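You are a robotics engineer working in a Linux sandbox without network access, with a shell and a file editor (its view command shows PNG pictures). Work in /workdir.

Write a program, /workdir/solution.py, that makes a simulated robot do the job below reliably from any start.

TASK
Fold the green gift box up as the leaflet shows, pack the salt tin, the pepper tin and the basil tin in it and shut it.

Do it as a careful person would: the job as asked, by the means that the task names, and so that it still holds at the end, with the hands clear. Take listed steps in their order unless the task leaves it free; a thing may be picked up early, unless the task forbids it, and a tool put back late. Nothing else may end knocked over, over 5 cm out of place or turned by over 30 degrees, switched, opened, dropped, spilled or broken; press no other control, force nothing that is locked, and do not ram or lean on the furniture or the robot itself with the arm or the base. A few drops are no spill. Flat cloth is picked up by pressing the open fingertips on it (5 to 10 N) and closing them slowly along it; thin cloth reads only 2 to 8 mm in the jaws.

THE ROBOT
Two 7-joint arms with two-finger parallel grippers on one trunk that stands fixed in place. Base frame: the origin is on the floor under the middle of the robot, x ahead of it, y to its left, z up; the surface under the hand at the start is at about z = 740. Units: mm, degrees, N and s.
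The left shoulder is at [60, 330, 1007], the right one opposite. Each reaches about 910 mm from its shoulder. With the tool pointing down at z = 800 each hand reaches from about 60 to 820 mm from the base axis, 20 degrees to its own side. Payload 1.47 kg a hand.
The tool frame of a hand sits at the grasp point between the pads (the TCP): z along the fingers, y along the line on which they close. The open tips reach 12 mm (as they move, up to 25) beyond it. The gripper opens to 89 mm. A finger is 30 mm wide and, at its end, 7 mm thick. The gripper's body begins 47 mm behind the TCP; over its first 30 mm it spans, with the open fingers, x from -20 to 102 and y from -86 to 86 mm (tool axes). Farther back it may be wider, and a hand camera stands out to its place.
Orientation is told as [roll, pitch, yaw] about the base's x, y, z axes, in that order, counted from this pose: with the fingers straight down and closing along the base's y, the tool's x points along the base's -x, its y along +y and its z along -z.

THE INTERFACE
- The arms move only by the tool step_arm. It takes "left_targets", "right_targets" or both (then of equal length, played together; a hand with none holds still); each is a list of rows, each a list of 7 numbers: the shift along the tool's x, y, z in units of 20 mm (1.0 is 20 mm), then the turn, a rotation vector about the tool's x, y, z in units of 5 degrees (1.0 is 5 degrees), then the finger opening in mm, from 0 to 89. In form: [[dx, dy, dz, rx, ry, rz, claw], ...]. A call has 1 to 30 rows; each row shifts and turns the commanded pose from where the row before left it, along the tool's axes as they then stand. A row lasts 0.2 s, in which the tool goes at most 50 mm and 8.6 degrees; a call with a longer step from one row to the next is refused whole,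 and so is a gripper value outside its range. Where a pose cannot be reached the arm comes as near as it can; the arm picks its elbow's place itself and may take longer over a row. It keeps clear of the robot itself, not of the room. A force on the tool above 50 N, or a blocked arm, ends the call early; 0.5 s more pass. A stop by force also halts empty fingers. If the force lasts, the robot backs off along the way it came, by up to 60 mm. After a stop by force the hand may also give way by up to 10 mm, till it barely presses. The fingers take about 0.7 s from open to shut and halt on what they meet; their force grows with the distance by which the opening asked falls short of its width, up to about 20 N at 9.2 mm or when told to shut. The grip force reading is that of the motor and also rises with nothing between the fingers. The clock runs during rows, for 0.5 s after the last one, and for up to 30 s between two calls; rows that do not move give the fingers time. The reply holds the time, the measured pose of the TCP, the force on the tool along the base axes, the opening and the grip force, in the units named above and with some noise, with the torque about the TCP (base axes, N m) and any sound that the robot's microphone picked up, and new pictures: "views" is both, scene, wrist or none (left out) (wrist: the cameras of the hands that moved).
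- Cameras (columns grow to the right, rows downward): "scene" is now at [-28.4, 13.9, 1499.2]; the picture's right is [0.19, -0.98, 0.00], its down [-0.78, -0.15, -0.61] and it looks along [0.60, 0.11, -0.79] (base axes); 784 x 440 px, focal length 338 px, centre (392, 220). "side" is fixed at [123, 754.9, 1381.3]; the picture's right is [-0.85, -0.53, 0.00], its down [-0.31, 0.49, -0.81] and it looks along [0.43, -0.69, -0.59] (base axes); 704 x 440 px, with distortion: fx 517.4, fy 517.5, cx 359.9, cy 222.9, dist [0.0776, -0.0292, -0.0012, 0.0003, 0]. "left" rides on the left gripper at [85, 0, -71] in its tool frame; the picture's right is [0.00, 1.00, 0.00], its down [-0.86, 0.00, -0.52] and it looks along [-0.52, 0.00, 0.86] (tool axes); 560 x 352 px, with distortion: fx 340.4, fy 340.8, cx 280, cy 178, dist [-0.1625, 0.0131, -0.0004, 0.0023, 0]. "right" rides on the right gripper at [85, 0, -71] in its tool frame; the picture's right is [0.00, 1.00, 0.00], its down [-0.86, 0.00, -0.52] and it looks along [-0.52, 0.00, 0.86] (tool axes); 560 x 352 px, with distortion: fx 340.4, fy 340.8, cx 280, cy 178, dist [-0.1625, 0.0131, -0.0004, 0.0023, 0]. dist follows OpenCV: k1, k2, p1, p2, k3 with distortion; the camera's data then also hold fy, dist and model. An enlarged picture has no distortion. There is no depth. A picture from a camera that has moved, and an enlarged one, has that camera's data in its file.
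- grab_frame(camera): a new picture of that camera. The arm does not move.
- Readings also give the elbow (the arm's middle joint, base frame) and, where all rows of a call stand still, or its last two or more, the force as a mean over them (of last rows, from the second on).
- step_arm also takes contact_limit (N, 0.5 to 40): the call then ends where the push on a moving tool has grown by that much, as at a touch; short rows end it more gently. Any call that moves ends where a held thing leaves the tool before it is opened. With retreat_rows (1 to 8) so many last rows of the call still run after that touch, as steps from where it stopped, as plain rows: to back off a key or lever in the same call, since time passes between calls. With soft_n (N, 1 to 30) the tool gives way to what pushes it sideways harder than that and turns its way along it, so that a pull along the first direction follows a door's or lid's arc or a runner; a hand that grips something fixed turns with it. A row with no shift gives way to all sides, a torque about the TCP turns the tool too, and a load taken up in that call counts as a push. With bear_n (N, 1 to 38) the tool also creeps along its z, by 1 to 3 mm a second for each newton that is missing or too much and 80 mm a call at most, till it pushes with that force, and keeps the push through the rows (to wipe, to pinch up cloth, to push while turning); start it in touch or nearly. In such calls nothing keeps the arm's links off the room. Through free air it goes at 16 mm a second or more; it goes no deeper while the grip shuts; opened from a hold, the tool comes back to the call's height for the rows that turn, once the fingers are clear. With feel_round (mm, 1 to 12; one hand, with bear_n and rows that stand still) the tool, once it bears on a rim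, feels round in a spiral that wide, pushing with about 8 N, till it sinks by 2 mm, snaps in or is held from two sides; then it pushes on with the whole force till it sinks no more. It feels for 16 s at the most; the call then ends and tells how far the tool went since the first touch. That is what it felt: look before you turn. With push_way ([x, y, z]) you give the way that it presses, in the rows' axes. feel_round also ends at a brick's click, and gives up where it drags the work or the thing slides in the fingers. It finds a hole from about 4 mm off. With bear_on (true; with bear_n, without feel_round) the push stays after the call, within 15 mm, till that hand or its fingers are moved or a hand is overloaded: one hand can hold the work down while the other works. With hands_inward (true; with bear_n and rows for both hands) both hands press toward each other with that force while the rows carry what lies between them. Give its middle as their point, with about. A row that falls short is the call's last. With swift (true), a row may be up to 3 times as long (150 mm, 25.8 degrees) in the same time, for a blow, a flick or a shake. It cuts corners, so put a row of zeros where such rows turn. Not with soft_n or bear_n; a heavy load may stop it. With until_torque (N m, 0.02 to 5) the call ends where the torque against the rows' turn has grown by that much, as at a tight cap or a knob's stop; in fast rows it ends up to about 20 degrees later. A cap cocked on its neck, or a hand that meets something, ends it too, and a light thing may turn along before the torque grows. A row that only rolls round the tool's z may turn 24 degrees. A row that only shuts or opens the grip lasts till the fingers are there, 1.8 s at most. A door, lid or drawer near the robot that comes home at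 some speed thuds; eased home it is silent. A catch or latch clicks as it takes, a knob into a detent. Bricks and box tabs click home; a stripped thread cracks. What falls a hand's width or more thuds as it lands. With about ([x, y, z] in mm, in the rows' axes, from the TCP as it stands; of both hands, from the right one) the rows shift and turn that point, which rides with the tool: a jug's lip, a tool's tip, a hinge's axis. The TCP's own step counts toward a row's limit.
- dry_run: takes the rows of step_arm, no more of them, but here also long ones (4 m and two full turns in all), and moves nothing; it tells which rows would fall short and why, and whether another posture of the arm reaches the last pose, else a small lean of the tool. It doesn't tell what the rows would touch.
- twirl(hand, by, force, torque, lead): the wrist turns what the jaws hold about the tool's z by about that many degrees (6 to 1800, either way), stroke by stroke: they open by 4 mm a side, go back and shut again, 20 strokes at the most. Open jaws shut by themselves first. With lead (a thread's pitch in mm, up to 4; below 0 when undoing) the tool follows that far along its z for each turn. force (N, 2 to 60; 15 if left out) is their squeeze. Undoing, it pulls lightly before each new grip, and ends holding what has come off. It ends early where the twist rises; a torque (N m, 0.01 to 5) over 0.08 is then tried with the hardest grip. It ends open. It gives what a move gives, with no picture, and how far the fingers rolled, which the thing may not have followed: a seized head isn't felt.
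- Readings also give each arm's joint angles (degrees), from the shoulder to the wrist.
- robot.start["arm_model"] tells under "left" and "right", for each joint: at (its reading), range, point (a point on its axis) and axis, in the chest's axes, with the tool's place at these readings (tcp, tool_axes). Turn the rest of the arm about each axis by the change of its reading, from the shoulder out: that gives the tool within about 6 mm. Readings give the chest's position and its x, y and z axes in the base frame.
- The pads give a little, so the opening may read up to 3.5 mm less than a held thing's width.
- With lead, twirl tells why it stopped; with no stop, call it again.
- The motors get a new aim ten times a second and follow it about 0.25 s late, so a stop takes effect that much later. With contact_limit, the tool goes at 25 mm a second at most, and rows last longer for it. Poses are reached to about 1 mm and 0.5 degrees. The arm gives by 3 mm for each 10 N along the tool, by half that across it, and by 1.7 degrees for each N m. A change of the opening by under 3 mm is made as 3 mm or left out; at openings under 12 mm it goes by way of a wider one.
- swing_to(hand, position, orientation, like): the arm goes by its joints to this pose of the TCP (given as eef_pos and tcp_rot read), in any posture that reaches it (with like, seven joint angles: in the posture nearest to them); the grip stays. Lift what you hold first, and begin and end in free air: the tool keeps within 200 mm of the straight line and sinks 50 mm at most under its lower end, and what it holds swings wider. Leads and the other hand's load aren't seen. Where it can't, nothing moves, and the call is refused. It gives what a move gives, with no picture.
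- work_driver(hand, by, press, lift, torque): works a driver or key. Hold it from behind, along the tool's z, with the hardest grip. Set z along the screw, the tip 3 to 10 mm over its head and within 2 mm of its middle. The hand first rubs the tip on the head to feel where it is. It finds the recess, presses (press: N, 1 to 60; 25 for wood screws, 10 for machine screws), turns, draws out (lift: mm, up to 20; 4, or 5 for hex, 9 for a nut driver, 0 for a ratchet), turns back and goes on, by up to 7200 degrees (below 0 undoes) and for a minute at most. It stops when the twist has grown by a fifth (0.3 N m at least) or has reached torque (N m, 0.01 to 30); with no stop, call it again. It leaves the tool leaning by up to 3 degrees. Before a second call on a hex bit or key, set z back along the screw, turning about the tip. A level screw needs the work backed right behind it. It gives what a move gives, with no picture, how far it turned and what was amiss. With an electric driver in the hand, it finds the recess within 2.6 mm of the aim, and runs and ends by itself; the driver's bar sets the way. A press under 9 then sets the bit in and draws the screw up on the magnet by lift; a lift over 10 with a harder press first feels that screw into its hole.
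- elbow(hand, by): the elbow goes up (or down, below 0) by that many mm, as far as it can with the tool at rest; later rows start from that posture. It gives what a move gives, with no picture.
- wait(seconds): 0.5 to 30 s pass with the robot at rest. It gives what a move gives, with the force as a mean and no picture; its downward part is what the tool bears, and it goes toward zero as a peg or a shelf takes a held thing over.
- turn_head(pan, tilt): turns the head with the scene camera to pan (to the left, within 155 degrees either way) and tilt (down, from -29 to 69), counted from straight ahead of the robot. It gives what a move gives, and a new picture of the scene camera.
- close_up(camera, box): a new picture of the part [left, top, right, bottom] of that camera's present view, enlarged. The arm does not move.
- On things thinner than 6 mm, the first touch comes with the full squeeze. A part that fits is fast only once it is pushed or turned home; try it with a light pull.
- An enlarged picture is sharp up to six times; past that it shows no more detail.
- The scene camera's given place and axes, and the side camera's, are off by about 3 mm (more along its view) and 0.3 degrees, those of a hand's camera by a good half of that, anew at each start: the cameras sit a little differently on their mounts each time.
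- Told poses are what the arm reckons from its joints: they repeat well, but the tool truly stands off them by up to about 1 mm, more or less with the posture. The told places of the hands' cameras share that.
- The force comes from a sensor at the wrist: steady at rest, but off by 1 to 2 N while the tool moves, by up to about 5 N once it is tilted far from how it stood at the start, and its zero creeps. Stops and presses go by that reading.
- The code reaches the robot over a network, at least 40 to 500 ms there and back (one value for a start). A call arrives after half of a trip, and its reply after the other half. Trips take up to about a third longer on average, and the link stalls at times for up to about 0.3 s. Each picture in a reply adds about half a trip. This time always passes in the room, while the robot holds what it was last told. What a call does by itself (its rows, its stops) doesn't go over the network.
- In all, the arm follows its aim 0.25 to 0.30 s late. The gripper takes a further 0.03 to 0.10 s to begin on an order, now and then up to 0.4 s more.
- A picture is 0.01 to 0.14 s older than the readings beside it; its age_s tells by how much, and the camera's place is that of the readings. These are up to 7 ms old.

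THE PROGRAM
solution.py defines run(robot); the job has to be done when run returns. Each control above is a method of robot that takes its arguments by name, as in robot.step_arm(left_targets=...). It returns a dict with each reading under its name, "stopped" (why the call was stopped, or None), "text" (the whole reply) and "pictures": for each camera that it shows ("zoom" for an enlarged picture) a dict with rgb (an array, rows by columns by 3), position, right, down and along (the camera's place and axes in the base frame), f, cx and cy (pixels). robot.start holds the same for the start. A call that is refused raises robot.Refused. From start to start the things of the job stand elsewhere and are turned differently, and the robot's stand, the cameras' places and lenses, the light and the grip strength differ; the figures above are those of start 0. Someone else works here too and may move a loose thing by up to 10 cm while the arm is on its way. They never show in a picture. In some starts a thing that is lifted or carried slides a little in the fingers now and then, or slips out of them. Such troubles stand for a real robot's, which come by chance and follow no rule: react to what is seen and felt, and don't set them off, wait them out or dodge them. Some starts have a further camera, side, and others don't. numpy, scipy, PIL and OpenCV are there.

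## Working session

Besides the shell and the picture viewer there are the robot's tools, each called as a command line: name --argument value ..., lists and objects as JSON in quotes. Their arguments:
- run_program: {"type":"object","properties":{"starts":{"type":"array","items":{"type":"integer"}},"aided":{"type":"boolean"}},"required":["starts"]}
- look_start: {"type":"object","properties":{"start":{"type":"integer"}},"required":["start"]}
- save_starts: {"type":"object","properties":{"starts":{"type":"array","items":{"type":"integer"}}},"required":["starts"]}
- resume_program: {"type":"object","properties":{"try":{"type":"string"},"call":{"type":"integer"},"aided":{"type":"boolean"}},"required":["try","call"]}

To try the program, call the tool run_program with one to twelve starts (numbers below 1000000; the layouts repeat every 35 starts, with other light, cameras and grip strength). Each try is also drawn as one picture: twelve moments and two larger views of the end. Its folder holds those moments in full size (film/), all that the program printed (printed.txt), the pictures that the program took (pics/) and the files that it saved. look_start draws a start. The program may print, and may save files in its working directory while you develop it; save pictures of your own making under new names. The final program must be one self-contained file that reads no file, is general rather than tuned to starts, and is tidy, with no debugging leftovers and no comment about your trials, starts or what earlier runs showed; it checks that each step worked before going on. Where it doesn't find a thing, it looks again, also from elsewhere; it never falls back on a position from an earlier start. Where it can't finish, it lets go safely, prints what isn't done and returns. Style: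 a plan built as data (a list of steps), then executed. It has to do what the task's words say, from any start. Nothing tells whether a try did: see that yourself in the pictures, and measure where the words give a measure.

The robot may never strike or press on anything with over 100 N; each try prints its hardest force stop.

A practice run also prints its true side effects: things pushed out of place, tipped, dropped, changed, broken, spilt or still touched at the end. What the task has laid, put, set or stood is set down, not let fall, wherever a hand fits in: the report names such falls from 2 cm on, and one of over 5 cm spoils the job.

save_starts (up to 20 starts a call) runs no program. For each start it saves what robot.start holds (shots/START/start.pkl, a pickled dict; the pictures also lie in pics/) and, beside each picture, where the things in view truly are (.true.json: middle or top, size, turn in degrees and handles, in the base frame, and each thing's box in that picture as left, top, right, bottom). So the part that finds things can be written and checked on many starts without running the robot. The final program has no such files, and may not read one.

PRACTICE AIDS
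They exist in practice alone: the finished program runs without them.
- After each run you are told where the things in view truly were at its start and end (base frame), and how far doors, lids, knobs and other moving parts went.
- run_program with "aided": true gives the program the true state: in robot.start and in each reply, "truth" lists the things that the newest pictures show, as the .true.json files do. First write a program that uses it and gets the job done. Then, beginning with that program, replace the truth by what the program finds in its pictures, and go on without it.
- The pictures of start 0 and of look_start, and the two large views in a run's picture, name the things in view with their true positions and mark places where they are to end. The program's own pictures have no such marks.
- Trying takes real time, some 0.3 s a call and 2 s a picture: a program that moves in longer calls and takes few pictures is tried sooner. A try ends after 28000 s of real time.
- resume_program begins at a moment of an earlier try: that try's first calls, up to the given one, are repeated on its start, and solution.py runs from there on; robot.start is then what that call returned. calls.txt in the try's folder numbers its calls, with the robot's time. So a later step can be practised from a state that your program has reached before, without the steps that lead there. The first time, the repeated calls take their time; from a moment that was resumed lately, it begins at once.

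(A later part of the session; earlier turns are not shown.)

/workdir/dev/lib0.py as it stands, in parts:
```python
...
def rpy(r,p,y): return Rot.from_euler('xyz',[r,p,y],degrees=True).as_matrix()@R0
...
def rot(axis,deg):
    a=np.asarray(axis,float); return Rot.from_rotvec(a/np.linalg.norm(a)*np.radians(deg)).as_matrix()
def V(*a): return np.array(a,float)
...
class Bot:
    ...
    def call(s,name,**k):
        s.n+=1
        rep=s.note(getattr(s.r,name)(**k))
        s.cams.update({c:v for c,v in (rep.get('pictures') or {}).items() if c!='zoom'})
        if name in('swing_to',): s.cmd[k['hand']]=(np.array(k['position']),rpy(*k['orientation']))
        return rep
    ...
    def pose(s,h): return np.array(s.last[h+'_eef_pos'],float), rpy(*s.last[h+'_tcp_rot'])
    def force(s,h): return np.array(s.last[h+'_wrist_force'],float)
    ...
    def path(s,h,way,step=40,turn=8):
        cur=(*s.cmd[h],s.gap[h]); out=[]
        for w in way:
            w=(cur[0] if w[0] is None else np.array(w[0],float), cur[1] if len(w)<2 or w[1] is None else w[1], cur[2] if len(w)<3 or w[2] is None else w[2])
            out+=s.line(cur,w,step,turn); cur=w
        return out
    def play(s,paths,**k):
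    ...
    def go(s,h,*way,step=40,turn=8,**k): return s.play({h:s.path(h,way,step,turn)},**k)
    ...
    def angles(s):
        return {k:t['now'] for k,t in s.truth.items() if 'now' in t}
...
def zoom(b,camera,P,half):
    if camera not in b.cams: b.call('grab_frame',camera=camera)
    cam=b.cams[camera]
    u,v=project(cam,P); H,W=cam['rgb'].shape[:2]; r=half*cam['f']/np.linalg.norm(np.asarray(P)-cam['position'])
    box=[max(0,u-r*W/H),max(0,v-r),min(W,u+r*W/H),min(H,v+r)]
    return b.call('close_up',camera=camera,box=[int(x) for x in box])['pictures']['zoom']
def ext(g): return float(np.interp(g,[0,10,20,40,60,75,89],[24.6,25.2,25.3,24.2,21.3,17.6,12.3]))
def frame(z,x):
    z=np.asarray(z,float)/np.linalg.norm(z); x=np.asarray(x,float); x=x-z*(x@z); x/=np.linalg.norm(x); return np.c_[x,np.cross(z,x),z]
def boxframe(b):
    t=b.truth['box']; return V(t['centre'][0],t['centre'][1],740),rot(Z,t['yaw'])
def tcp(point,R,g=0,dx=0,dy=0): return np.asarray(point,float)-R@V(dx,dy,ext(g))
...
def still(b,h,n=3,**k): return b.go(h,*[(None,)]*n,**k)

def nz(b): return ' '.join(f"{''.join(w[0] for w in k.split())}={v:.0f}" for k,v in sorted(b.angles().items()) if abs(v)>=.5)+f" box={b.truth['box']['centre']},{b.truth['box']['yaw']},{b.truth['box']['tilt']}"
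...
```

```bash
cd /workdir; cat > dev/lib1.py <<'E'
SIDE={'left':-1,'right':1}; OTHER={'left':'right','right':'left'}
def both(b,wl,wr,step=40,turn=8,**k):
    return b.play({'left':b.path('left',wl,step,turn),'right':b.path('right',wr,step,turn)},**k)
def sind(a): return np.sin(np.radians(a))
def cosd(a): return np.cos(np.radians(a))
def tand(a): return np.tan(np.radians(a))
class Fr:
    """box frame mirrored for one hand: u grows toward that hand's side"""
    def __init__(s,b,h,cB=None):
        s.b=b; s.h=h; s.c,s.B=cB or boxframe(b); s.M=s.B@np.diag([SIDE[h],1,1])
    def P(s,u,v,z): return s.c+s.M@V(u,v,z)
    def D(s,u,v,z): return s.M@V(u,v,z)
    def R(s,turn=0,out=0,back=0):
        z=-V(tand(out),tand(back),1); z/=np.linalg.norm(z)
        ax=np.cross(-Z,z); L=np.eye(3) if np.linalg.norm(ax)<1e-6 else rot(ax,np.degrees(np.arcsin(np.linalg.norm(ax))))
        return frame(s.M@z,s.M@L@V(-sind(turn),-cosd(turn),0))
    def at(s,p,R,g=0,n=None):
        """pose with the fingertip's middle (or its outermost point along n) at p"""
        off=V(0,0,ext(g))
        if n is not None:
            d=R.T@(s.M@np.asarray(n,float)); d/=np.linalg.norm(d)
            hx=np.clip(d[0]*8,-1,1); hy=np.clip(d[1]*8,-1,1)
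            off=off+V(15.5*hx,(g/2+6)*hy,0)
        return (s.P(*p)-R@off,R,g)
    def tip(s):
        p,R=s.b.pose(s.h); return np.linalg.inv(s.M)@(p+R@V(0,0,ext(s.b.gap[s.h]))-s.c)
    def F(s): return np.linalg.inv(s.M)@s.b.force(s.h)
    def log(s,tag=''):
        print(f"[{s.b.n}] {tag} {s.h[0]} tip={np.round(s.tip()).astype(int).tolist()} F={np.round(s.F(),1).tolist()} g={s.b.last[s.h+'_finger_gap']:.0f}|{nz(s.b)}")
def up(b,h,z,g=None):
    p,R=b.cmd[h]
    if p[2]<740+z: b.go(h,(V(p[0],p[1],740+z),R,g))
def park(b,h,z=270):
    up(b,h,z); b.go(h,(V(430,-SIDE[h]*330,740+z),rpy(0,0,-SIDE[h]*20)))
def over(b,h,pose,z,rise=0):
    p,R,g=pose; c=b.cmd[h][0]; zz=max(740+z,p[2])
    b.go(h,(V(c[0],c[1],max(c[2],zz)),),(V(p[0],p[1],zz),R,g),(p+Z*rise,R,g))
def hold(b,h,p,R,z=100,n=30,g=0):
    f=Fr(b,h); pose=f.at(p,R,g,n=(0,0,-1))
    over(b,h,pose,z,10); b.go(h,(pose[0]-Z*8,),contact_limit=3)
    b.go(h,(b.cmd[h][0]-Z*n/3.3,),(None,),step=3)
def unhold(b,h):
    b.go(h,(b.pose(h)[0]+Z*1,),step=3); b.go(h,(b.cmd[h][0]+Z*20,))
def snap(b,cam='side',P=(0,0,50),half=150):
    c,B=boxframe(b); b.call('grab_frame',camera=cam); zoom(b,cam,c+B@V(*P),half)
E
cat > dev/s_shift.py <<'E'
def shift(b,goal,yaw1):
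    for it in range(4):
        b.call('grab_frame',camera='scene')
        c,B=boxframe(b); yaw=b.truth['box']['yaw']; d=(yaw1-yaw+180)%360-180
        if abs(d)<3 and np.linalg.norm(c-goal)<8: break
        best=None
        for sv in(1,-1):
            a=(yaw+sv*24+90+90)%180-90
            dd=np.clip(a+d,-65,65)-a
            sc=abs(d-dd)+max(0,abs(a)-65)*5+abs(a)*.01
            if best is None or sc<best[0]: best=(sc,sv,dd)
        _,sv,d=best
        m=c+B@V(0,60,0); m1=goal+rot(Z,yaw1)@V(0,60,0)
        Rs={'left':rpy(0,0,20),'right':rpy(0,0,-20)}
        sg=1 if (B@V(134,55*sv,0))[1]>0 else -1
        def spot(h,t):
            s=sg if h=='left' else -sg
            Bt=rot(Z,yaw+d*t); ct=m+(m1-m)*t-Bt@V(0,60,0); L=Bt.T@Rs[h]
            return ct+Bt@V(s*(134.5+2+16*abs(L[0,0])+6*abs(L[0,1])),s*sv*(55+2+16*abs(L[1,0])+6*abs(L[1,1])),0)
        both(b,*[[(tcp(spot(h,0)+Z*80,Rs[h]),Rs[h],0),(tcp(spot(h,0)+Z*10,Rs[h]),)] for h in Rs])
        z={}
        for h in Rs:
            b.go(h,(tcp(spot(h,0)-Z*5,Rs[h]),),contact_limit=2); z[h]=b.cmd[h][0][2]-.8
        n=int(max(abs(d)/4,np.linalg.norm(m-m1)/12))+2
        b.play({h:[(V(*tcp(spot(h,t),Rs[h])[:2],z[h]),Rs[h],0) for t in np.linspace(0,1,n)] for h in Rs})
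        print(z,b.force('left'),b.force('right'))
        both(b,*[[(b.cmd[h][0]+Z*80,)] for h in Rs]); print(nz(b))
E
cat > dev/s_front.py <<'E'
def lift(b,f,R,edge,n,hinge,pre,top,travel=14):
    """friction lift: edge point, n = push direction, hinge = (point, direction the flap lies in)"""
    h=f.h; n=V(*n); edge=V(*edge)
    T=lambda p: f.at(p,R,0,n=n)
    over(b,h,T(edge-n*8),90,10)
    b.go(h,(T(edge-n*8-Z*8)[0],),contact_limit=2)
    z0=(b.cmd[h][0]-T(edge)[0])[2]-1.5
    b.go(h,(T(edge-n*3+Z*z0)[0],)); 
    for s in np.arange(0,travel,1.5):
        b.go(h,(T(edge+n*s+Z*z0)[0],))
        if -f.F()@n>pre: break
    f.log(f'pre {s}')
    hp,out=V(*hinge[0]),V(*hinge[1]); r=(edge-hp)@out
    for aa in ((0,2,4,8,12,16),(20,25,30,35,top)):
        b.go(h,*[(T(edge+n*s+out*r*(cosd(a)-1)+Z*(z0+1.2+r*sind(a)))[0],) for a in aa],step=10); f.log('arc')
def front(b,h='right'):
    o=OTHER[h]; g=Fr(b,o)
    hold(b,o,(15,20,2.6),g.R(90,20,25)); g.log('hold')
    f=Fr(b,h)
    lift(b,f,f.R(90,0,8.5),(28,-116.5,0),(0,1,0),((0,-54,0),(0,-1,0)),13,45)
    R=f.R(90,12,-17)
    A=lambda a,r=50: f.at((35,-54-r*cosd(a)-1.3*sind(a),1.3+r*sind(a)-1.3*cosd(a)),R,n=(0,1,0))
    b.go(h,(b.cmd[h][0]+f.D(0,-35,0),),f.at((35,-130,30),R),f.at((35,-130,10),R),f.at((35,-118,10),R),step=15); f.log('free')
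    lo=15
    for top in (138,138,140,141):
        b.go(h,*[A(a) for a in np.r_[np.arange(lo,top,10),top,top]],step=10); f.log(f'top {top}')
        lo=60
        b.go(h,*[A(a) for a in np.r_[np.arange(top,lo,-15),lo]],step=15); f.log()
    park(b,h,150); unhold(b,o)
E
cat > dev/e10.py <<'E'
def run(robot):
    b=Bot(robot)
    shift(b,V(500,0,740),-90)
    park(b,'right',150)
    front(b)
    snap(b)
E
cat dev/lib0.py dev/lib1.py dev/s_*.py dev/e10.py > solution.py
```

```text
(no output)
```

run_program --starts '[2]' --aided true

```text
start 2: the program ran to its end; ended at 74 s after 42 calls; force stops 0; side effects: none; picture: runs/017_start2/film.png
truly, at the start (base frame, mm): green gift box middle [588.0, 30.0, 741.0], turned -173.0 degrees; salt tin middle [536.0, 240.0, 749.0], turned -74.0 degrees; green gift box inside top [589.0, 26.0, 743.0], turned -173.0 degrees; pepper tin middle [542.0, -304.0, 749.0], turned 0.0 degrees; basil tin middle [553.0, -385.0, 749.0], turned 28.0 degrees; green gift box right lid wing middle [509.0, -151.0, 741.0], turned to 0.0 degrees (shut 90.0, open 0.0); green gift box right front ear middle [470.0, 100.0, 741.0], turned to -0.0 degrees (shut 90.0, open 0.0); green gift box right back ear middle [490.0, -67.0, 741.0], turned to 0.0 degrees (shut 90.0, open 0.0); green gift box right outer wall middle [469.0, 15.0, 741.0], turned to -0.0 degrees (shut 90.0, open 0.0); green gift box right wall top middle [434.0, 11.0, 741.0], turned to 0.0 degrees (shut 90.0, open 0.0); green gift box front wall middle [578.0, 114.0, 741.0], turned to 0.0 degrees (shut 90.0, open 0.0); green gift box right inner wall middle [400.0, 7.0, 741.0], turned to 0.0 degrees (shut 90.0, open 0.0); green gift box lid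 middle [609.0, -139.0, 741.0], turned to -0.0 degrees (shut 90.0, open 0.0); green gift box tuck flap middle [619.0, -218.0, 741.0], turned to -0.0 degrees (shut 90.0, open 0.0); green gift box back wall middle [599.0, -55.0, 741.0], turned to -0.0 degrees (shut 90.0, open 0.0); green gift box left front ear middle [686.0, 126.0, 741.0], turned to -0.0 degrees (shut 90.0, open 0.0)
truly, at the end (base frame, mm): green gift box middle [517.0, 1.0, 742.0], turned -89.0 degrees; salt tin middle [482.0, 258.0, 749.0], turned -142.0 degrees; green gift box inside top [521.0, 1.0, 743.0], turned -89.0 degrees; pepper tin middle [542.0, -304.0, 749.0], turned 0.0 degrees; basil tin middle [553.0, -385.0, 749.0], turned 28.0 degrees; green gift box back wall middle [603.0, 2.0, 742.0], turned to -0.0 degrees (shut 90.0, open 0.0); green gift box front wall middle [432.0, 0.0, 742.0], turned to 0.8 degrees (shut 90.0, open 0.0); green gift box left outer wall middle [516.0, 121.0, 742.0], turned to 0.0 degrees (shut 90.0, open 0.0); green gift box left back ear middle [600.0, 110.0, 742.0], turned to 0.0 degrees (shut 90.0, open 0.0); green gift box right outer wall middle [519.0, -119.0, 742.0], turned to 0.0 degrees (shut 90.0, open 0.0); green gift box right back ear middle [603.0, -107.0, 742.0], turned to 0.0 degrees (shut 90.0, open 0.0); green gift box left front ear middle [432.0, 108.0, 742.0], turned to 0.0 degrees (shut 90.0, open 0.0); green gift box right front ear middle [435.0, -109.0, 742.0], turned to 0.0 degrees (shut 90.0, open 0.0); green gift box left wall top middle [516.0, 155.0, 742.0], turned to -0.0 degrees (shut 90.0, open 0.0); green gift box lid middle [687.0, 3.0, 741.0], turned to 0.0 degrees (shut 90.0, open 0.0); green gift box right wall top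 middle [519.0, -154.0, 742.0], turned to 0.0 degrees (shut 90.0, open 0.0)
truly, parts that move: green gift box right lid wing turns from 90 (shut) to 0 (open) degrees: 0 at the start, 0 to 0 on the way, 0 at the end; green gift box right front ear turns from 90 (shut) to 0 (open) degrees: -0 at the start, -0 to -0 on the way, 0 at the end; green gift box right back ear turns from 90 (shut) to 0 (open) degrees: 0 at the start, 0 to 0 on the way, 0 at the end; green gift box right outer wall turns from 90 (shut) to 0 (open) degrees: -0 at the start, -0 to -0 on the way, 0 at the end; green gift box right wall top turns from 90 (shut) to 0 (open) degrees: 0 at the start, 0 to 0 on the way, 0 at the end; green gift box front wall turns from 90 (shut) to 0 (open) degrees: 0 at the start, 0 to 0.8 on the way, 0.8 at the end; green gift box right inner wall turns from 90 (shut) to 0 (open) degrees: 0 at the start, 0 to 0 on the way, 0 at the end; green gift box lid turns from 90 (shut) to 0 (open) degrees: -0 at the start, -0 to -0 on the way, 0 at the end
{'left': np.float64(763.3200113019105), 'right': np.float64(763.4601883875278)} [0.9 2.3 3.4] [-2.  -1.5  3.1]
 box=[504.0, -1.0, 742.0],-91.0,0
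[12] hold l tip=[0, 16, 8] F=[3.1, -4.2, 14.9] g=0| box=[504.0, -1.0, 741.0],-91.0,0
[25] pre 13.5 r tip=[27, -111, 1] F=[0.1, -6.1, 5.9] g=0| box=[516.0, 1.0, 741.0],-90.0,0
[26] arc r tip=[29, -107, 17] F=[0.1, -0.1, -0.2] g=0|fw=1 box=[518.0, 1.0, 741.0],-89.0,0
[27] arc r tip=[28, -90, 44] F=[-0.2, -0.2, -0.1] g=0|fw=1 box=[518.0, 1.0, 741.0],-89.0,0
[28] free r tip=[36, -118, 10] F=[0.1, -0.2, 0.0] g=0|fw=1 box=[518.0, 1.0, 741.0],-89.0,0
[29] top 138 r tip=[32, -24, 35] F=[0.2, -0.3, 0.0] g=0|fw=1 box=[518.0, 1.0, 741.0],-89.0,0
[30]  r tip=[32, -86, 43] F=[0.3, -0.1, 0.1] g=0|fw=1 box=[518.0, 1.0, 741.0],-89.0,0
[31] top 138 r tip=[32, -23, 35] F=[0.2, -0.5, 0.3] g=0|fw=1 box=[518.0, 1.0, 741.0],-89.0,0
[32]  r tip=[32, -86, 43] F=[0.4, 0.0, 0.2] g=0|fw=1 box=[518.0, 1.0, 741.0],-89.0,0
[33] top 140 r tip=[33, -22, 33] F=[0.5, -0.3, 0.1] g=0|fw=1 box=[518.0, 1.0, 741.0],-89.0,0
[34]  r tip=[33, -86, 42] F=[0.2, -0.2, -0.1] g=0|fw=1 box=[518.0, 1.0, 741.0],-89.0,0
[35] top 141 r tip=[33, -22, 33] F=[0.0, -0.2, 0.0] g=0|fw=1 box=[518.0, 1.0, 741.0],-89.0,0
[36]  r tip=[33, -86, 43] F=[0.5, 0.1, 0.2] g=0|fw=1 box=[518.0, 1.0, 741.0],-89.0,0
```

```bash
cd /workdir; cat runs/017_start2/calls.txt | sed -n 1,14p; python3 - <<'E'
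import re
s=open('dev/lib1.py').read()
s=s.replace("b.go(h,(b.cmd[h][0]-Z*n/3.3,),(None,),step=3)","""c=b.pose(h)[0]
    for k in range(6):
        F=b.force(h)
        if F[2]>n-2: break
        b.go(h,(b.cmd[h][0]-Z*(n-F[2])/3.3+V(F[0],F[1],0)*0,),(None,),step=3); f.log('press')""")
open('dev/lib1.py','w').write(s)
s=open('dev/s_front.py').read()
s=s.replace("f.log(f'pre {s}')","f.log(f'pre {s}'); print(b.force(OTHER[h]))")
s=s.replace("    R=f.R(90,12,-17)\n","    assert b.angles()['front wall']>20\n    R=f.R(90,12,-17)\n")
open('dev/s_front.py','w').write(s)
E
cat > dev/e10.py <<'E'
def run(robot):
    b=Bot(robot); b.call('grab_frame',camera='scene')
    front(b)
    snap(b)
E
cat dev/lib0.py dev/lib1.py dev/s_*.py dev/e10.py > solution.py
```

```text
1 0.1 s grab_frame
2 3.3 s step_arm
3 4.9 s step_arm
4 6.4 s step_arm
5 11.5 s step_arm
6 12.8 s step_arm
7 13.0 s grab_frame
8 14.2 s step_arm
9 16.9 s step_arm
10 20.2 s step_arm
11 21.8 s step_arm
12 23.5 s step_arm
13 26.8 s step_arm
14 28.3 s step_arm
```

resume_program --try "017_start2" --call 9 --aided true

```text
start 2: the program crashed; ended at 47 s after 22 calls; force stops 0; side effects: gift box is still touched; picture: runs/018_start2/film.png
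truly, at the start (base frame, mm): green gift box middle [588.0, 30.0, 741.0], turned -173.0 degrees; salt tin middle [536.0, 240.0, 749.0], turned -74.0 degrees; green gift box inside top [589.0, 26.0, 743.0], turned -173.0 degrees; pepper tin middle [542.0, -304.0, 749.0], turned 0.0 degrees; basil tin middle [553.0, -385.0, 749.0], turned 28.0 degrees; green gift box right lid wing middle [509.0, -151.0, 741.0], turned to 0.0 degrees (shut 90.0, open 0.0); green gift box right front ear middle [470.0, 100.0, 741.0], turned to -0.0 degrees (shut 90.0, open 0.0); green gift box right back ear middle [490.0, -67.0, 741.0], turned to 0.0 degrees (shut 90.0, open 0.0); green gift box right outer wall middle [469.0, 15.0, 741.0], turned to -0.0 degrees (shut 90.0, open 0.0); green gift box right wall top middle [434.0, 11.0, 741.0], turned to 0.0 degrees (shut 90.0, open 0.0); green gift box front wall middle [578.0, 114.0, 741.0], turned to 0.0 degrees (shut 90.0, open 0.0); green gift box right inner wall middle [400.0, 7.0, 741.0], turned to 0.0 degrees (shut 90.0, open 0.0); green gift box lid middle [609.0, -139.0, 741.0], turned to -0.0 degrees (shut 90.0, open 0.0); green gift box tuck flap middle [619.0, -218.0, 741.0], turned to -0.0 degrees (shut 90.0, open 0.0); green gift box back wall middle [599.0, -55.0, 741.0], turned to -0.0 degrees (shut 90.0, open 0.0); green gift box left front ear middle [686.0, 126.0, 741.0], turned to -0.0 degrees (shut 90.0, open 0.0)
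truly, at the end (base frame, mm): green gift box middle [517.0, 0.0, 741.0], turned -90.0 degrees; salt tin middle [482.0, 258.0, 749.0], turned -142.0 degrees; green gift box inside top [521.0, 0.0, 743.0], turned -90.0 degrees; pepper tin middle [542.0, -304.0, 749.0], turned 0.0 degrees; basil tin middle [553.0, -385.0, 749.0], turned 28.0 degrees; green gift box front wall middle [432.0, -1.0, 742.0], turned to 0.1 degrees (shut 90.0, open 0.0); green gift box back wall middle [603.0, 0.0, 741.0], turned to -0.0 degrees (shut 90.0, open 0.0); green gift box right front ear middle [433.0, -109.0, 742.0], turned to 0.0 degrees (shut 90.0, open 0.0); green gift box left outer wall middle [516.0, 120.0, 742.0], turned to 0.0 degrees (shut 90.0, open 0.0); green gift box left back ear middle [600.0, 109.0, 742.0], turned to 0.0 degrees (shut 90.0, open 0.0); green gift box right outer wall middle [517.0, -120.0, 742.0], turned to 0.0 degrees (shut 90.0, open 0.0); green gift box right back ear middle [601.0, -109.0, 742.0], turned to 0.0 degrees (shut 90.0, open 0.0); green gift box left front ear middle [432.0, 108.0, 742.0], turned to 0.0 degrees (shut 90.0, open 0.0); green gift box left wall top middle [516.0, 155.0, 742.0], turned to -0.0 degrees (shut 90.0, open 0.0); green gift box lid middle [686.0, 1.0, 742.0], turned to 0.0 degrees (shut 90.0, open 0.0); green gift box right wall top middle [518.0, -155.0, 742.0], turned to 0.0 degrees (shut 90.0, open 0.0)
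truly, parts that move: green gift box right lid wing turns from 90 (shut) to 0 (open) degrees: 0 at the start, 0 to 0 on the way, 0 at the end; green gift box right front ear turns from 90 (shut) to 0 (open) degrees: -0 at the start, -0 to -0 on the way, 0 at the end; green gift box right back ear turns from 90 (shut) to 0 (open) degrees: 0 at the start, 0 to 0 on the way, 0 at the end; green gift box right outer wall turns from 90 (shut) to 0 (open) degrees: -0 at the start, -0 to -0 on the way, 0 at the end; green gift box right wall top turns from 90 (shut) to 0 (open) degrees: 0 at the start, 0 to 0 on the way, 0 at the end; green gift box front wall turns from 90 (shut) to 0 (open) degrees: 0 at the start, 0 to 0.1 on the way, 0.1 at the end; green gift box right inner wall turns from 90 (shut) to 0 (open) degrees: 0 at the start, 0 to 0 on the way, 0 at the end; green gift box lid turns from 90 (shut) to 0 (open) degrees: -0 at the start, -0 to -0 on the way, 0 at the end
[4] press l tip=[0, 17, 8] F=[3.0, -4.7, 14.9] g=0| box=[505.0, -1.0, 741.0],-91.0,0
[5] press l tip=[0, 17, 8] F=[5.2, -7.7, 23.1] g=0| box=[505.0, -1.0, 741.0],-91.0,0
[6] press l tip=[0, 17, 8] F=[6.0, -9.0, 27.2] g=0| box=[505.0, -1.0, 741.0],-91.0,0
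[7] press l tip=[0, 17, 8] F=[6.4, -9.9, 29.1] g=0| box=[505.0, -1.0, 741.0],-91.0,0
[7] hold l tip=[0, 17, 8] F=[6.4, -9.9, 29.1] g=0| box=[505.0, -1.0, 741.0],-91.0,0
[20] pre 13.5 r tip=[27, -113, 1] F=[0.8, -7.3, 6.2] g=0| box=[515.0, 0.0, 741.0],-90.0,0
[1.8 0.8 3.5]
[21] arc r tip=[29, -108, 17] F=[0.4, 0.1, -0.1] g=0| box=[517.0, 0.0, 741.0],-90.0,0
[22] arc r tip=[29, -91, 44] F=[0.1, 0.1, -0.2] g=0| box=[517.0, 0.0, 741.0],-90.0,0
Traceback (most recent call last):
  File "solution.py", line 206, in run
    front(b)
    ~~~~~^^^
  File "solution.py", line 167, in front
    assert b.angles()['front wall']>20
           ^^^^^^^^^^^^^^^^^^^^^^^^^^^
AssertionError
```

```bash
cd /workdir; python3 - <<'E'
s=open('dev/lib1.py').read()
i=s.index("    c=b.pose(h)[0]\n    for k in range(6)"); j=s.index("def unhold")
s=s[:i]+"    b.go(h,(None,),(None,),bear_n=n,bear_on=True,push_way=[float(x) for x in R.T@-Z])\n"+s[j:]
open('dev/lib1.py','w').write(s)
E
cat dev/lib0.py dev/lib1.py dev/s_*.py dev/e10.py > solution.py
```

```text
(no output)
```

resume_program --try "017_start2" --call 9 --aided true

```text
start 2: the program ran to its end; ended at 74 s after 33 calls; force stops 0; side effects: none; picture: runs/019_start2/film.png
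truly, at the start (base frame, mm): green gift box middle [588.0, 30.0, 741.0], turned -173.0 degrees; salt tin middle [536.0, 240.0, 749.0], turned -74.0 degrees; green gift box inside top [589.0, 26.0, 743.0], turned -173.0 degrees; pepper tin middle [542.0, -304.0, 749.0], turned 0.0 degrees; basil tin middle [553.0, -385.0, 749.0], turned 28.0 degrees; green gift box right lid wing middle [509.0, -151.0, 741.0], turned to 0.0 degrees (shut 90.0, open 0.0); green gift box right front ear middle [470.0, 100.0, 741.0], turned to -0.0 degrees (shut 90.0, open 0.0); green gift box right back ear middle [490.0, -67.0, 741.0], turned to 0.0 degrees (shut 90.0, open 0.0); green gift box right outer wall middle [469.0, 15.0, 741.0], turned to -0.0 degrees (shut 90.0, open 0.0); green gift box right wall top middle [434.0, 11.0, 741.0], turned to 0.0 degrees (shut 90.0, open 0.0); green gift box front wall middle [578.0, 114.0, 741.0], turned to 0.0 degrees (shut 90.0, open 0.0); green gift box right inner wall middle [400.0, 7.0, 741.0], turned to 0.0 degrees (shut 90.0, open 0.0); green gift box lid middle [609.0, -139.0, 741.0], turned to -0.0 degrees (shut 90.0, open 0.0); green gift box tuck flap middle [619.0, -218.0, 741.0], turned to -0.0 degrees (shut 90.0, open 0.0); green gift box back wall middle [599.0, -55.0, 741.0], turned to -0.0 degrees (shut 90.0, open 0.0); green gift box left front ear middle [686.0, 126.0, 741.0], turned to -0.0 degrees (shut 90.0, open 0.0)
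truly, at the end (base frame, mm): green gift box middle [511.0, 0.0, 742.0], turned -90.0 degrees; salt tin middle [482.0, 258.0, 749.0], turned -142.0 degrees; green gift box inside top [515.0, 0.0, 743.0], turned -90.0 degrees; pepper tin middle [542.0, -304.0, 749.0], turned 0.0 degrees; basil tin middle [553.0, -385.0, 749.0], turned 28.0 degrees; green gift box back wall middle [597.0, 0.0, 742.0], turned to 0.0 degrees (shut 90.0, open 0.0); green gift box front wall middle [449.0, 1.0, 772.0], turned to 75.7 degrees (shut 90.0, open 0.0); green gift box left outer wall middle [512.0, 120.0, 742.0], turned to 0.0 degrees (shut 90.0, open 0.0); green gift box left back ear middle [596.0, 108.0, 742.0], turned to 0.0 degrees (shut 90.0, open 0.0); green gift box left front ear middle [450.0, 109.0, 771.0], turned to -0.0 degrees (shut 90.0, open 0.0); green gift box right back ear middle [595.0, -109.0, 742.0], turned to 0.0 degrees (shut 90.0, open 0.0); green gift box right outer wall middle [510.0, -120.0, 742.0], turned to 0.0 degrees (shut 90.0, open 0.0); green gift box right front ear middle [449.0, -108.0, 771.0], turned to -0.0 degrees (shut 90.0, open 0.0); green gift box lid middle [681.0, -1.0, 742.0], turned to -0.0 degrees (shut 90.0, open 0.0); green gift box left wall top middle [512.0, 155.0, 742.0], turned to -0.0 degrees (shut 90.0, open 0.0); green gift box right wall top middle [510.0, -155.0, 742.0], turned to 0.0 degrees (shut 90.0, open 0.0)
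truly, parts that move: green gift box right lid wing turns from 90 (shut) to 0 (open) degrees: 0 at the start, 0 to 0 on the way, 0 at the end; green gift box right front ear turns from 90 (shut) to 0 (open) degrees: -0 at the start, -0 to -0 on the way, -0 at the end; green gift box right back ear turns from 90 (shut) to 0 (open) degrees: 0 at the start, 0 to 0 on the way, 0 at the end; green gift box right outer wall turns from 90 (shut) to 0 (open) degrees: -0 at the start, -0 to 0.1 on the way, 0 at the end; green gift box right wall top turns from 90 (shut) to 0 (open) degrees: 0 at the start, 0 to 0 on the way, 0 at the end; green gift box front wall turns from 90 (shut) to 0 (open) degrees: 0 at the start, 0 to 134 on the way, 75.7 at the end; green gift box right inner wall turns from 90 (shut) to 0 (open) degrees: 0 at the start, 0 to 0 on the way, 0 at the end; green gift box lid turns from 90 (shut) to 0 (open) degrees: -0 at the start, -0 to -0 on the way, -0 at the end
[4] hold l tip=[0, 17, 8] F=[4.2, -6.2, 20.3] g=0| box=[505.0, -1.0, 741.0],-91.0,0
[16] pre 12.0 r tip=[28, -118, 1] F=[1.3, -13.9, 9.7] g=0| box=[509.0, -1.0, 741.0],-91.0,0
[-3.2  3.8 28.4]
[17] arc r tip=[30, -114, 14] F=[1.2, -8.2, -1.8] g=0|fw=12 box=[511.0, -1.0, 741.0],-90.0,0
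[18] arc r tip=[29, -98, 43] F=[2.7, -11.0, 5.2] g=0|fw=43 box=[511.0, -2.0, 741.0],-90.0,0
[19] free r tip=[36, -119, 9] F=[0.4, -0.5, 0.1] g=0|fw=17 box=[511.0, -2.0, 741.0],-90.0,0
[20] top 138 r tip=[32, -26, 34] F=[-0.1, -2.9, 2.8] g=0|fw=130 box=[512.0, -1.0, 741.0],-90.0,0
[21]  r tip=[33, -87, 42] F=[0.2, 0.1, -0.4] g=0|fw=66 box=[512.0, -1.0, 741.0],-90.0,0
[22] top 138 r tip=[33, -24, 35] F=[0.1, -2.0, 3.6] g=0|fw=132 box=[512.0, -1.0, 741.0],-90.0,0
[23]  r tip=[32, -87, 42] F=[0.2, 0.0, 0.2] g=0|fw=70 box=[512.0, -1.0, 741.0],-90.0,0
[24] top 140 r tip=[33, -23, 33] F=[0.2, -1.7, 2.8] g=0|fw=134 box=[512.0, -1.0, 741.0],-90.0,0
[25]  r tip=[33, -87, 42] F=[0.3, -0.2, 0.1] g=0|fw=74 box=[512.0, -1.0, 741.0],-90.0,0
[26] top 141 r tip=[33, -23, 34] F=[-0.1, -1.7, 3.4] g=0|fw=134 box=[513.0, -1.0, 741.0],-90.0,0
[27]  r tip=[34, -87, 42] F=[-0.2, -0.3, 0.0] g=0|fw=76 box=[513.0, -1.0, 741.0],-90.0,0
```

```bash
cd /workdir; tail -8 runs/019_start2/calls.txt; cat > dev/s_back.py <<'E'
def back(b,h='right'):
    o=OTHER[h]; g=Fr(b,o)
    hold(b,o,(25,-5,2.6),g.R(20,15,-8),z=120,n=25); g.log('hold')
    f=Fr(b,h)
    lift(b,f,f.R(110,-3,-8),(107,204.2,0),(-.337,-.941,0),((0,54,0),(0,1,0)),6,45)
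    assert b.angles()['back wall']>20
    def A(a,r=130):
        R=f.R(90,np.interp(a,[45,80],[0,35]),np.interp(a,[45,80],[-8,0]))
        return f.at((103,54+r*cosd(a)+1.3*sind(a),1.3+r*sind(a)-1.3*cosd(a)),R,n=(0,-1,0))
    b.go(h,A(52,146),A(60,140),A(70,135),A(80),A(90),A(100),step=15); f.log('100')
    b.go(h,A(80),A(60),A(50),step=20); f.log('free')
    unhold(b,o); g=Fr(b,o)
    hold(b,o,(125,-15,2.6),g.R(10,40,0),z=110,n=25); g.log('hold')
    f=Fr(b,h); lo=50
    for top in (145,150,152,154):
        b.go(h,*[A(a) for a in np.r_[np.arange(lo,top,8),top,top]],step=20); f.log(f'top {top}')
        lo=65
        b.go(h,*[A(a) for a in np.r_[np.arange(top,lo,-15),lo]],step=30); f.log()
    b.go(h,(b.cmd[h][0]+f.D(80,0,20),))
E
cat > dev/s_ears.py <<'E'
def ear(b,h,sv,W=80,tops=(160,160)):
    f=Fr(b,h); e=V(0,sv*cosd(W),sind(W)); n=V(0,-sv*sind(W),cosd(W))
    def A(a):
        r=40
        R=f.R(10,10,-10) if sv<0 else f.R(0,np.interp(a,[20,110],[55,35]),-12)
        d=X*cosd(a)+n*sind(a); m=-X*sind(a)+n*cosd(a)
        return f.at(V(85,sv*54,1.3)+e*28+d*r-m*1.3,R,n=m)
    s=A(-20)
    if sv<0: over(b,h,s,130)
    else:
        over(b,h,(s[0]+f.D(60,0,30),s[1],0),130); b.go(h,s)
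    lo=-10
    for top in tops:
        b.go(h,*[A(a) for a in np.r_[np.arange(lo,top,15),top,top]],step=10); f.log(f'top {top}')
        lo=70
        b.go(h,*[A(a) for a in np.r_[np.arange(top,lo,-20),lo]],step=15); f.log()
    b.go(h,(b.cmd[h][0]+f.D(30,0,90),))
E
cat > dev/e10.py <<'E'
def run(robot):
    b=Bot(robot); b.call('grab_frame',camera='scene')
    back(b)
    snap(b)
    ear(b,'right',-1,b.angles()['front wall'])
    ear(b,'right',1,b.angles()['back wall'])
    park(b,'right',150); unhold(b,'left'); park(b,'left',150)
    snap(b)
E
cat dev/lib0.py dev/lib1.py dev/s_*.py dev/e10.py > solution.py
```

```text
35 64.0 s step_arm
36 66.2 s step_arm
37 67.5 s step_arm
38 70.5 s step_arm
39 72.0 s step_arm
40 72.9 s step_arm
41 73.1 s grab_frame
42 73.4 s close_up
```

resume_program --try "019_start2" --call 40 --aided true

```text
start 2: the program crashed; ended at 94 s after 11 calls; force stops 0; side effects: gift box is still touched; picture: runs/020_start2/film.png
truly, at the start (base frame, mm): green gift box middle [588.0, 30.0, 741.0], turned -173.0 degrees; salt tin middle [536.0, 240.0, 749.0], turned -74.0 degrees; green gift box inside top [589.0, 26.0, 743.0], turned -173.0 degrees; pepper tin middle [542.0, -304.0, 749.0], turned 0.0 degrees; basil tin middle [553.0, -385.0, 749.0], turned 28.0 degrees; green gift box right lid wing middle [509.0, -151.0, 741.0], turned to 0.0 degrees (shut 90.0, open 0.0); green gift box right front ear middle [470.0, 100.0, 741.0], turned to -0.0 degrees (shut 90.0, open 0.0); green gift box right back ear middle [490.0, -67.0, 741.0], turned to 0.0 degrees (shut 90.0, open 0.0); green gift box right outer wall middle [469.0, 15.0, 741.0], turned to -0.0 degrees (shut 90.0, open 0.0); green gift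 box right wall top middle [434.0, 11.0, 741.0], turned to 0.0 degrees (shut 90.0, open 0.0); green gift box front wall middle [578.0, 114.0, 741.0], turned to 0.0 degrees (shut 90.0, open 0.0); green gift box right inner wall middle [400.0, 7.0, 741.0], turned to 0.0 degrees (shut 90.0, open 0.0); green gift box lid middle [609.0, -139.0, 741.0], turned to -0.0 degrees (shut 90.0, open 0.0); green gift box tuck flap middle [619.0, -218.0, 741.0], turned to -0.0 degrees (shut 90.0, open 0.0); green gift box back wall middle [599.0, -55.0, 741.0], turned to -0.0 degrees (shut 90.0, open 0.0); green gift box left front ear middle [686.0, 126.0, 741.0], turned to -0.0 degrees (shut 90.0, open 0.0)
truly, at the end (base frame, mm): green gift box middle [513.0, -2.0, 741.0], turned -91.0 degrees; salt tin middle [482.0, 258.0, 749.0], turned -142.0 degrees; green gift box inside top [517.0, -2.0, 743.0], turned -91.0 degrees; pepper tin middle [542.0, -304.0, 749.0], turned 0.0 degrees; basil tin middle [553.0, -385.0, 749.0], turned 28.0 degrees; green gift box front wall middle [451.0, -1.0, 772.0], turned to 75.6 degrees (shut 90.0, open 0.0); green gift box back wall middle [598.0, -3.0, 745.0], turned to 6.3 degrees (shut 90.0, open 0.0); green gift box left outer wall middle [514.0, 118.0, 742.0], turned to 0.0 degrees (shut 90.0, open 0.0); green gift box left front ear middle [453.0, 108.0, 771.0], turned to -0.0 degrees (shut 90.0, open 0.0); green gift box right lid wing middle [681.0, -104.0, 753.0], turned to 0.4 degrees (shut 90.0, open 0.0); green gift box left back ear middle [598.0, 106.0, 745.0], turned to 0.0 degrees (shut 90.0, open 0.0); green gift box left wall top middle [514.0, 153.0, 742.0], turned to -0.0 degrees (shut 90.0, open 0.0); green gift box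 right back ear middle [596.0, -111.0, 745.0], turned to 0.0 degrees (shut 90.0, open 0.0); green gift box right front ear middle [450.0, -110.0, 771.0], turned to -0.0 degrees (shut 90.0, open 0.0); green gift box right outer wall middle [512.0, -122.0, 742.0], turned to 0.0 degrees (shut 90.0, open 0.0); green gift box lid middle [682.0, -3.0, 753.0], turned to -1.6 degrees (shut 90.0, open 0.0)
truly, parts that move: green gift box right lid wing turns from 90 (shut) to 0 (open) degrees: 0 at the start, 0 to 6.4 on the way, 0.4 at the end; green gift box right front ear turns from 90 (shut) to 0 (open) degrees: -0 at the start, -0 to -0 on the way, -0 at the end; green gift box right back ear turns from 90 (shut) to 0 (open) degrees: 0 at the start, 0 to 0 on the way, 0 at the end; green gift box right outer wall turns from 90 (shut) to 0 (open) degrees: -0 at the start, -0 to 0.1 on the way, 0 at the end; green gift box right wall top turns from 90 (shut) to 0 (open) degrees: 0 at the start, 0 to 0 on the way, 0 at the end; green gift box front wall turns from 90 (shut) to 0 (open) degrees: 0 at the start, 0 to 134 on the way, 75.6 at the end; green gift box right inner wall turns from 90 (shut) to 0 (open) degrees: 0 at the start, 0 to 0 on the way, 0 at the end; green gift box lid turns from 90 (shut) to 0 (open) degrees: -0 at the start, -1.6 to 8.1 on the way, -1.6 at the end
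[4] hold l tip=[19, 2, 3] F=[4.6, -4.8, 18.1] g=0|fw=76 box=[513.0, -1.0, 741.0],-90.0,0
[9] pre 1.5 r tip=[109, 211, 0] F=[0.8, 6.2, 1.0] g=0|fw=76 box=[513.0, -2.0, 741.0],-90.0,0
[-7.   4.8 24. ]
[10] arc r tip=[109, 204, 42] F=[1.5, 4.3, 0.0] g=0|bw=10 fw=76 l=8 rlw=6 box=[513.0, -2.0, 741.0],-91.0,0
[11] arc r tip=[107, 164, 105] F=[0.4, -0.3, 0.2] g=0|bw=6 fw=76 l=-2 box=[513.0, -2.0, 741.0],-91.0,0
Traceback (most recent call last):
  File "solution.py", line 238, in run
    back(b)
    ~~~~^^^
  File "solution.py", line 148, in back
    assert b.angles()['back wall']>20
           ^^^^^^^^^^^^^^^^^^^^^^^^^^
AssertionError
```

```bash
cd /workdir; cat >> dev/lib1.py <<'E'
def lift2(b,f,Rf,edge,n,hinge,pre,angles,travel=14,verbose=True):
    h=f.h; n=V(*n); edge=V(*edge)
    T=lambda p,a=0: f.at(p,Rf(a),0,n=n)
    over(b,h,T(edge-n*8),90,10); still(b,h,2); F0=f.F()
    b.go(h,(T(edge-n*8-Z*8)[0],),contact_limit=2)
    z0=(b.cmd[h][0]-T(edge)[0])[2]-1.5
    b.go(h,(T(edge-n*3+Z*z0)[0],)); 
    for s in np.arange(0,travel,1.5):
        b.go(h,(T(edge+n*s+Z*z0)[0],))
        F=f.F()-F0
        if -F@n-.5*F[2]>pre: break
    f.log(f'pre {s} {np.round(F0,1)}')
    hp,out=V(*hinge[0]),V(*hinge[1]); r=(edge-hp)@out
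    for a in angles:
        d=-out*cosd(a)-Z*sind(a); m=n+out*(-(n@out))+d*(-(n@out))
        b.go(h,T(edge+m*s+out*r*(cosd(a)-1)+Z*(z0+1.2+r*sind(a)),a),step=20)
        fa=-(f.F()-F0)@m
        if verbose: f.log(f'a{a} s{s:.1f} fa{fa:.1f}')
        s+=np.clip((pre-fa)/2,-1,2)
E
python3 - <<'E'
s=open('/workdir/dev/s_back.py').read()
s=s.replace("lift(b,f,f.R(110,-3,-8),(107,204.2,0),(-.337,-.941,0),((0,54,0),(0,1,0)),6,45)","lift2(b,f,lambda a:f.R(110,*np.interp(a,[1,8],[-1,.5])*V(3,8)),(107,204.2,0),(-.337,-.941,0),((0,54,0),(0,1,0)),5,(2,5,8,12,16,20,25,30,37,45))")
open('/workdir/dev/s_back.py','w').write(s)
E
cat dev/lib0.py dev/lib1.py dev/s_*.py dev/e10.py > solution.py
```

```text
(no output)
```

resume_program --try "019_start2" --call 40 --aided true

```text
start 2: the program crashed; ended at 99 s after 20 calls; force stops 0; side effects: gift box is still touched; picture: runs/021_start2/film.png
truly, at the start (base frame, mm): green gift box middle [588.0, 30.0, 741.0], turned -173.0 degrees; salt tin middle [536.0, 240.0, 749.0], turned -74.0 degrees; green gift box inside top [589.0, 26.0, 743.0], turned -173.0 degrees; pepper tin middle [542.0, -304.0, 749.0], turned 0.0 degrees; basil tin middle [553.0, -385.0, 749.0], turned 28.0 degrees; green gift box right lid wing middle [509.0, -151.0, 741.0], turned to 0.0 degrees (shut 90.0, open 0.0); green gift box right front ear middle [470.0, 100.0, 741.0], turned to -0.0 degrees (shut 90.0, open 0.0); green gift box right back ear middle [490.0, -67.0, 741.0], turned to 0.0 degrees (shut 90.0, open 0.0); green gift box right outer wall middle [469.0, 15.0, 741.0], turned to -0.0 degrees (shut 90.0, open 0.0); green gift box right wall top middle [434.0, 11.0, 741.0], turned to 0.0 degrees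 (shut 90.0, open 0.0); green gift box front wall middle [578.0, 114.0, 741.0], turned to 0.0 degrees (shut 90.0, open 0.0); green gift box right inner wall middle [400.0, 7.0, 741.0], turned to 0.0 degrees (shut 90.0, open 0.0); green gift box lid middle [609.0, -139.0, 741.0], turned to -0.0 degrees (shut 90.0, open 0.0); green gift box tuck flap middle [619.0, -218.0, 741.0], turned to -0.0 degrees (shut 90.0, open 0.0); green gift box back wall middle [599.0, -55.0, 741.0], turned to -0.0 degrees (shut 90.0, open 0.0); green gift box left front ear middle [686.0, 126.0, 741.0], turned to -0.0 degrees (shut 90.0, open 0.0)
truly, at the end (base frame, mm): green gift box middle [511.0, -1.0, 741.0], turned -90.0 degrees; salt tin middle [482.0, 258.0, 749.0], turned -142.0 degrees; green gift box inside top [515.0, -1.0, 743.0], turned -90.0 degrees; pepper tin middle [542.0, -304.0, 749.0], turned 0.0 degrees; basil tin middle [553.0, -385.0, 749.0], turned 28.0 degrees; green gift box front wall middle [450.0, -1.0, 772.0], turned to 75.4 degrees (shut 90.0, open 0.0); green gift box back wall middle [597.0, -1.0, 742.0], turned to 0.1 degrees (shut 90.0, open 0.0); green gift box left outer wall middle [512.0, 119.0, 742.0], turned to 0.0 degrees (shut 90.0, open 0.0); green gift box left front ear middle [450.0, 108.0, 771.0], turned to -0.0 degrees (shut 90.0, open 0.0); green gift box right lid wing middle [681.0, -102.0, 742.0], turned to 1.1 degrees (shut 90.0, open 0.0); green gift box left back ear middle [596.0, 107.0, 742.0], turned to 0.0 degrees (shut 90.0, open 0.0); green gift box left wall top middle [512.0, 154.0, 742.0], turned to -0.0 degrees (shut 90.0, open 0.0); green gift box right back ear middle [595.0, -110.0, 742.0], turned to 0.0 degrees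 (shut 90.0, open 0.0); green gift box right front ear middle [449.0, -109.0, 771.0], turned to -0.0 degrees (shut 90.0, open 0.0); green gift box right outer wall middle [511.0, -121.0, 742.0], turned to 0.0 degrees (shut 90.0, open 0.0); green gift box lid middle [681.0, -2.0, 742.0], turned to -0.1 degrees (shut 90.0, open 0.0)
truly, parts that move: green gift box right lid wing turns from 90 (shut) to 0 (open) degrees: 0 at the start, 0 to 2.1 on the way, 1.1 at the end; green gift box right front ear turns from 90 (shut) to 0 (open) degrees: -0 at the start, -0 to -0 on the way, -0 at the end; green gift box right back ear turns from 90 (shut) to 0 (open) degrees: 0 at the start, 0 to 0 on the way, 0 at the end; green gift box right outer wall turns from 90 (shut) to 0 (open) degrees: -0 at the start, -0 to -0 on the way, 0 at the end; green gift box right wall top turns from 90 (shut) to 0 (open) degrees: 0 at the start, 0 to 0 on the way, 0 at the end; green gift box front wall turns from 90 (shut) to 0 (open) degrees: 0 at the start, 0 to 75.7 on the way, 75.4 at the end; green gift box right inner wall turns from 90 (shut) to 0 (open) degrees: 0 at the start, 0 to 0 on the way, 0 at the end; green gift box lid turns from 90 (shut) to 0 (open) degrees: -0 at the start, -0.1 to 2.2 on the way, -0.1 at the end
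[4] hold l tip=[19, 2, 3] F=[4.7, -4.8, 18.1] g=0|fw=76 box=[513.0, -1.0, 741.0],-90.0,0
[10] pre 1.5 [ 0.4 -0.1 -0.2] r tip=[109, 211, 0] F=[0.8, 6.2, 1.3] g=0|fw=76 box=[513.0, -2.0, 741.0],-90.0,0
[11] a2 s1.5 fa6.1 r tip=[111, 210, 4] F=[2.2, 5.7, -0.3] g=0|bw=1 fw=76 l=1 rlw=1 box=[513.0, -2.0, 741.0],-91.0,0
[12] a5 s1.0 fa4.5 r tip=[110, 209, 12] F=[2.7, 3.9, 0.0] g=0|bw=3 fw=76 l=2 rlw=2 box=[513.0, -2.0, 741.0],-91.0,0
[13] a8 s1.2 fa-0.1 r tip=[108, 207, 19] F=[0.7, -0.4, 0.4] g=0|fw=76 rlw=1 box=[511.0, -1.0, 741.0],-90.0,0
[14] a12 s3.2 fa-0.2 r tip=[108, 203, 30] F=[0.2, -0.2, -0.2] g=0|fw=75 rlw=1 box=[511.0, -1.0, 741.0],-90.0,0
[15] a16 s5.2 fa0.1 r tip=[107, 199, 38] F=[0.5, -0.0, -0.4] g=0|fw=75 rlw=1 box=[511.0, -1.0, 741.0],-90.0,0
[16] a20 s7.2 fa0.0 r tip=[106, 194, 47] F=[0.5, -0.2, 0.0] g=0|fw=75 rlw=1 box=[511.0, -1.0, 741.0],-90.0,0
[17] a25 s9.2 fa0.1 r tip=[105, 188, 58] F=[0.3, -0.0, 0.0] g=0|fw=75 rlw=1 box=[511.0, -1.0, 741.0],-90.0,0
[18] a30 s11.2 fa-0.4 r tip=[105, 180, 68] F=[-0.1, -0.3, -0.4] g=0|fw=75 rlw=1 box=[511.0, -1.0, 741.0],-90.0,0
[19] a37 s13.2 fa0.1 r tip=[104, 169, 81] F=[0.5, -0.1, -0.1] g=0|fw=75 rlw=1 box=[511.0, -1.0, 741.0],-90.0,0
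[20] a45 s15.2 fa-0.0 r tip=[104, 155, 94] F=[0.3, -0.2, -0.1] g=0|fw=75 rlw=1 box=[511.0, -1.0, 741.0],-90.0,0
Traceback (most recent call last):
  File "solution.py", line 257, in run
    back(b)
    ~~~~^^^
  File "solution.py", line 167, in back
    assert b.angles()['back wall']>20
           ^^^^^^^^^^^^^^^^^^^^^^^^^^
AssertionError
```

```bash
cd /workdir; cat > dev/e11.py <<'E'
def run(robot):
    b=Bot(robot); b.call('grab_frame',camera='scene'); h='right'; o='left'; g=Fr(b,o)
    hold(b,o,(25,-5,2.6),g.R(20,15,-8),z=120,n=30)
    def trial(lean,pre,down,edge=(107,204.2,0),n=(-.337,-.941,0),turn=110,hp=V(0,54,0),out=Y,top=20):
        f=Fr(b,h); n=V(*n); edge=V(*edge); R=f.R(turn,n[0]*lean,n[1]*lean)
        T=lambda p: f.at(p,R,0,n=n)
        over(b,h,T(edge-n*8),40,10); still(b,h,2); F0=f.F()
        b.go(h,(T(edge-n*8-Z*8)[0],),contact_limit=2)
        z0=(b.cmd[h][0]-T(edge)[0])[2]-down
        b.go(h,(T(edge-n*3+Z*z0)[0],))
        for s in np.arange(0,14,1.):
            b.go(h,(T(edge+n*s+Z*z0)[0],)); F=f.F()-F0
            if -F@n>pre: break
        o=[f'lean {lean} pre {pre} down {down} s={s} F={np.round(F,1)}']
        r=(edge-hp)@out
        b.go(h,*[T(edge+n*s+out*r*(cosd(a)-1)+Z*(z0+down+r*sind(a))) for a in (0,2,top/4,top/2,top*.75,top)],step=20)
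        for k in range(4):
            A=b.angles(); o.append(f"({A['back wall']:.0f},{A.get('lid',0):.0f},{A.get('right outer wall',0):.0f},{A.get('right inner wall',0):.0f} {-(f.F()-F0)@n:.1f})"); b.call('wait',seconds=2)
        b.go(h,(b.cmd[h][0]-f.D(*n)*20,)); print(*o)
    for lean,pre,down in ((8.5,6,1.5),(8.5,9,1.5),(8.5,9,3),(15,9,1.5),(15,6,1.5),(4,9,1.5),(22,9,1.5)): trial(lean,pre,down,top=18)
    up(b,h,150)
    for lean,pre,down in ((8.5,5,1.5),(8.5,7,1.5),(15,5,1.5),(15,7,1.5)): trial(lean,pre,down,edge=(219.5,0,0),n=(-1,0,0),turn=0,hp=V(88,0,0),out=X,top=22)
    print(nz(b))
E
cat dev/lib0.py dev/lib1.py dev/s_*.py dev/e11.py > solution.py
```

```text
(no output)
```

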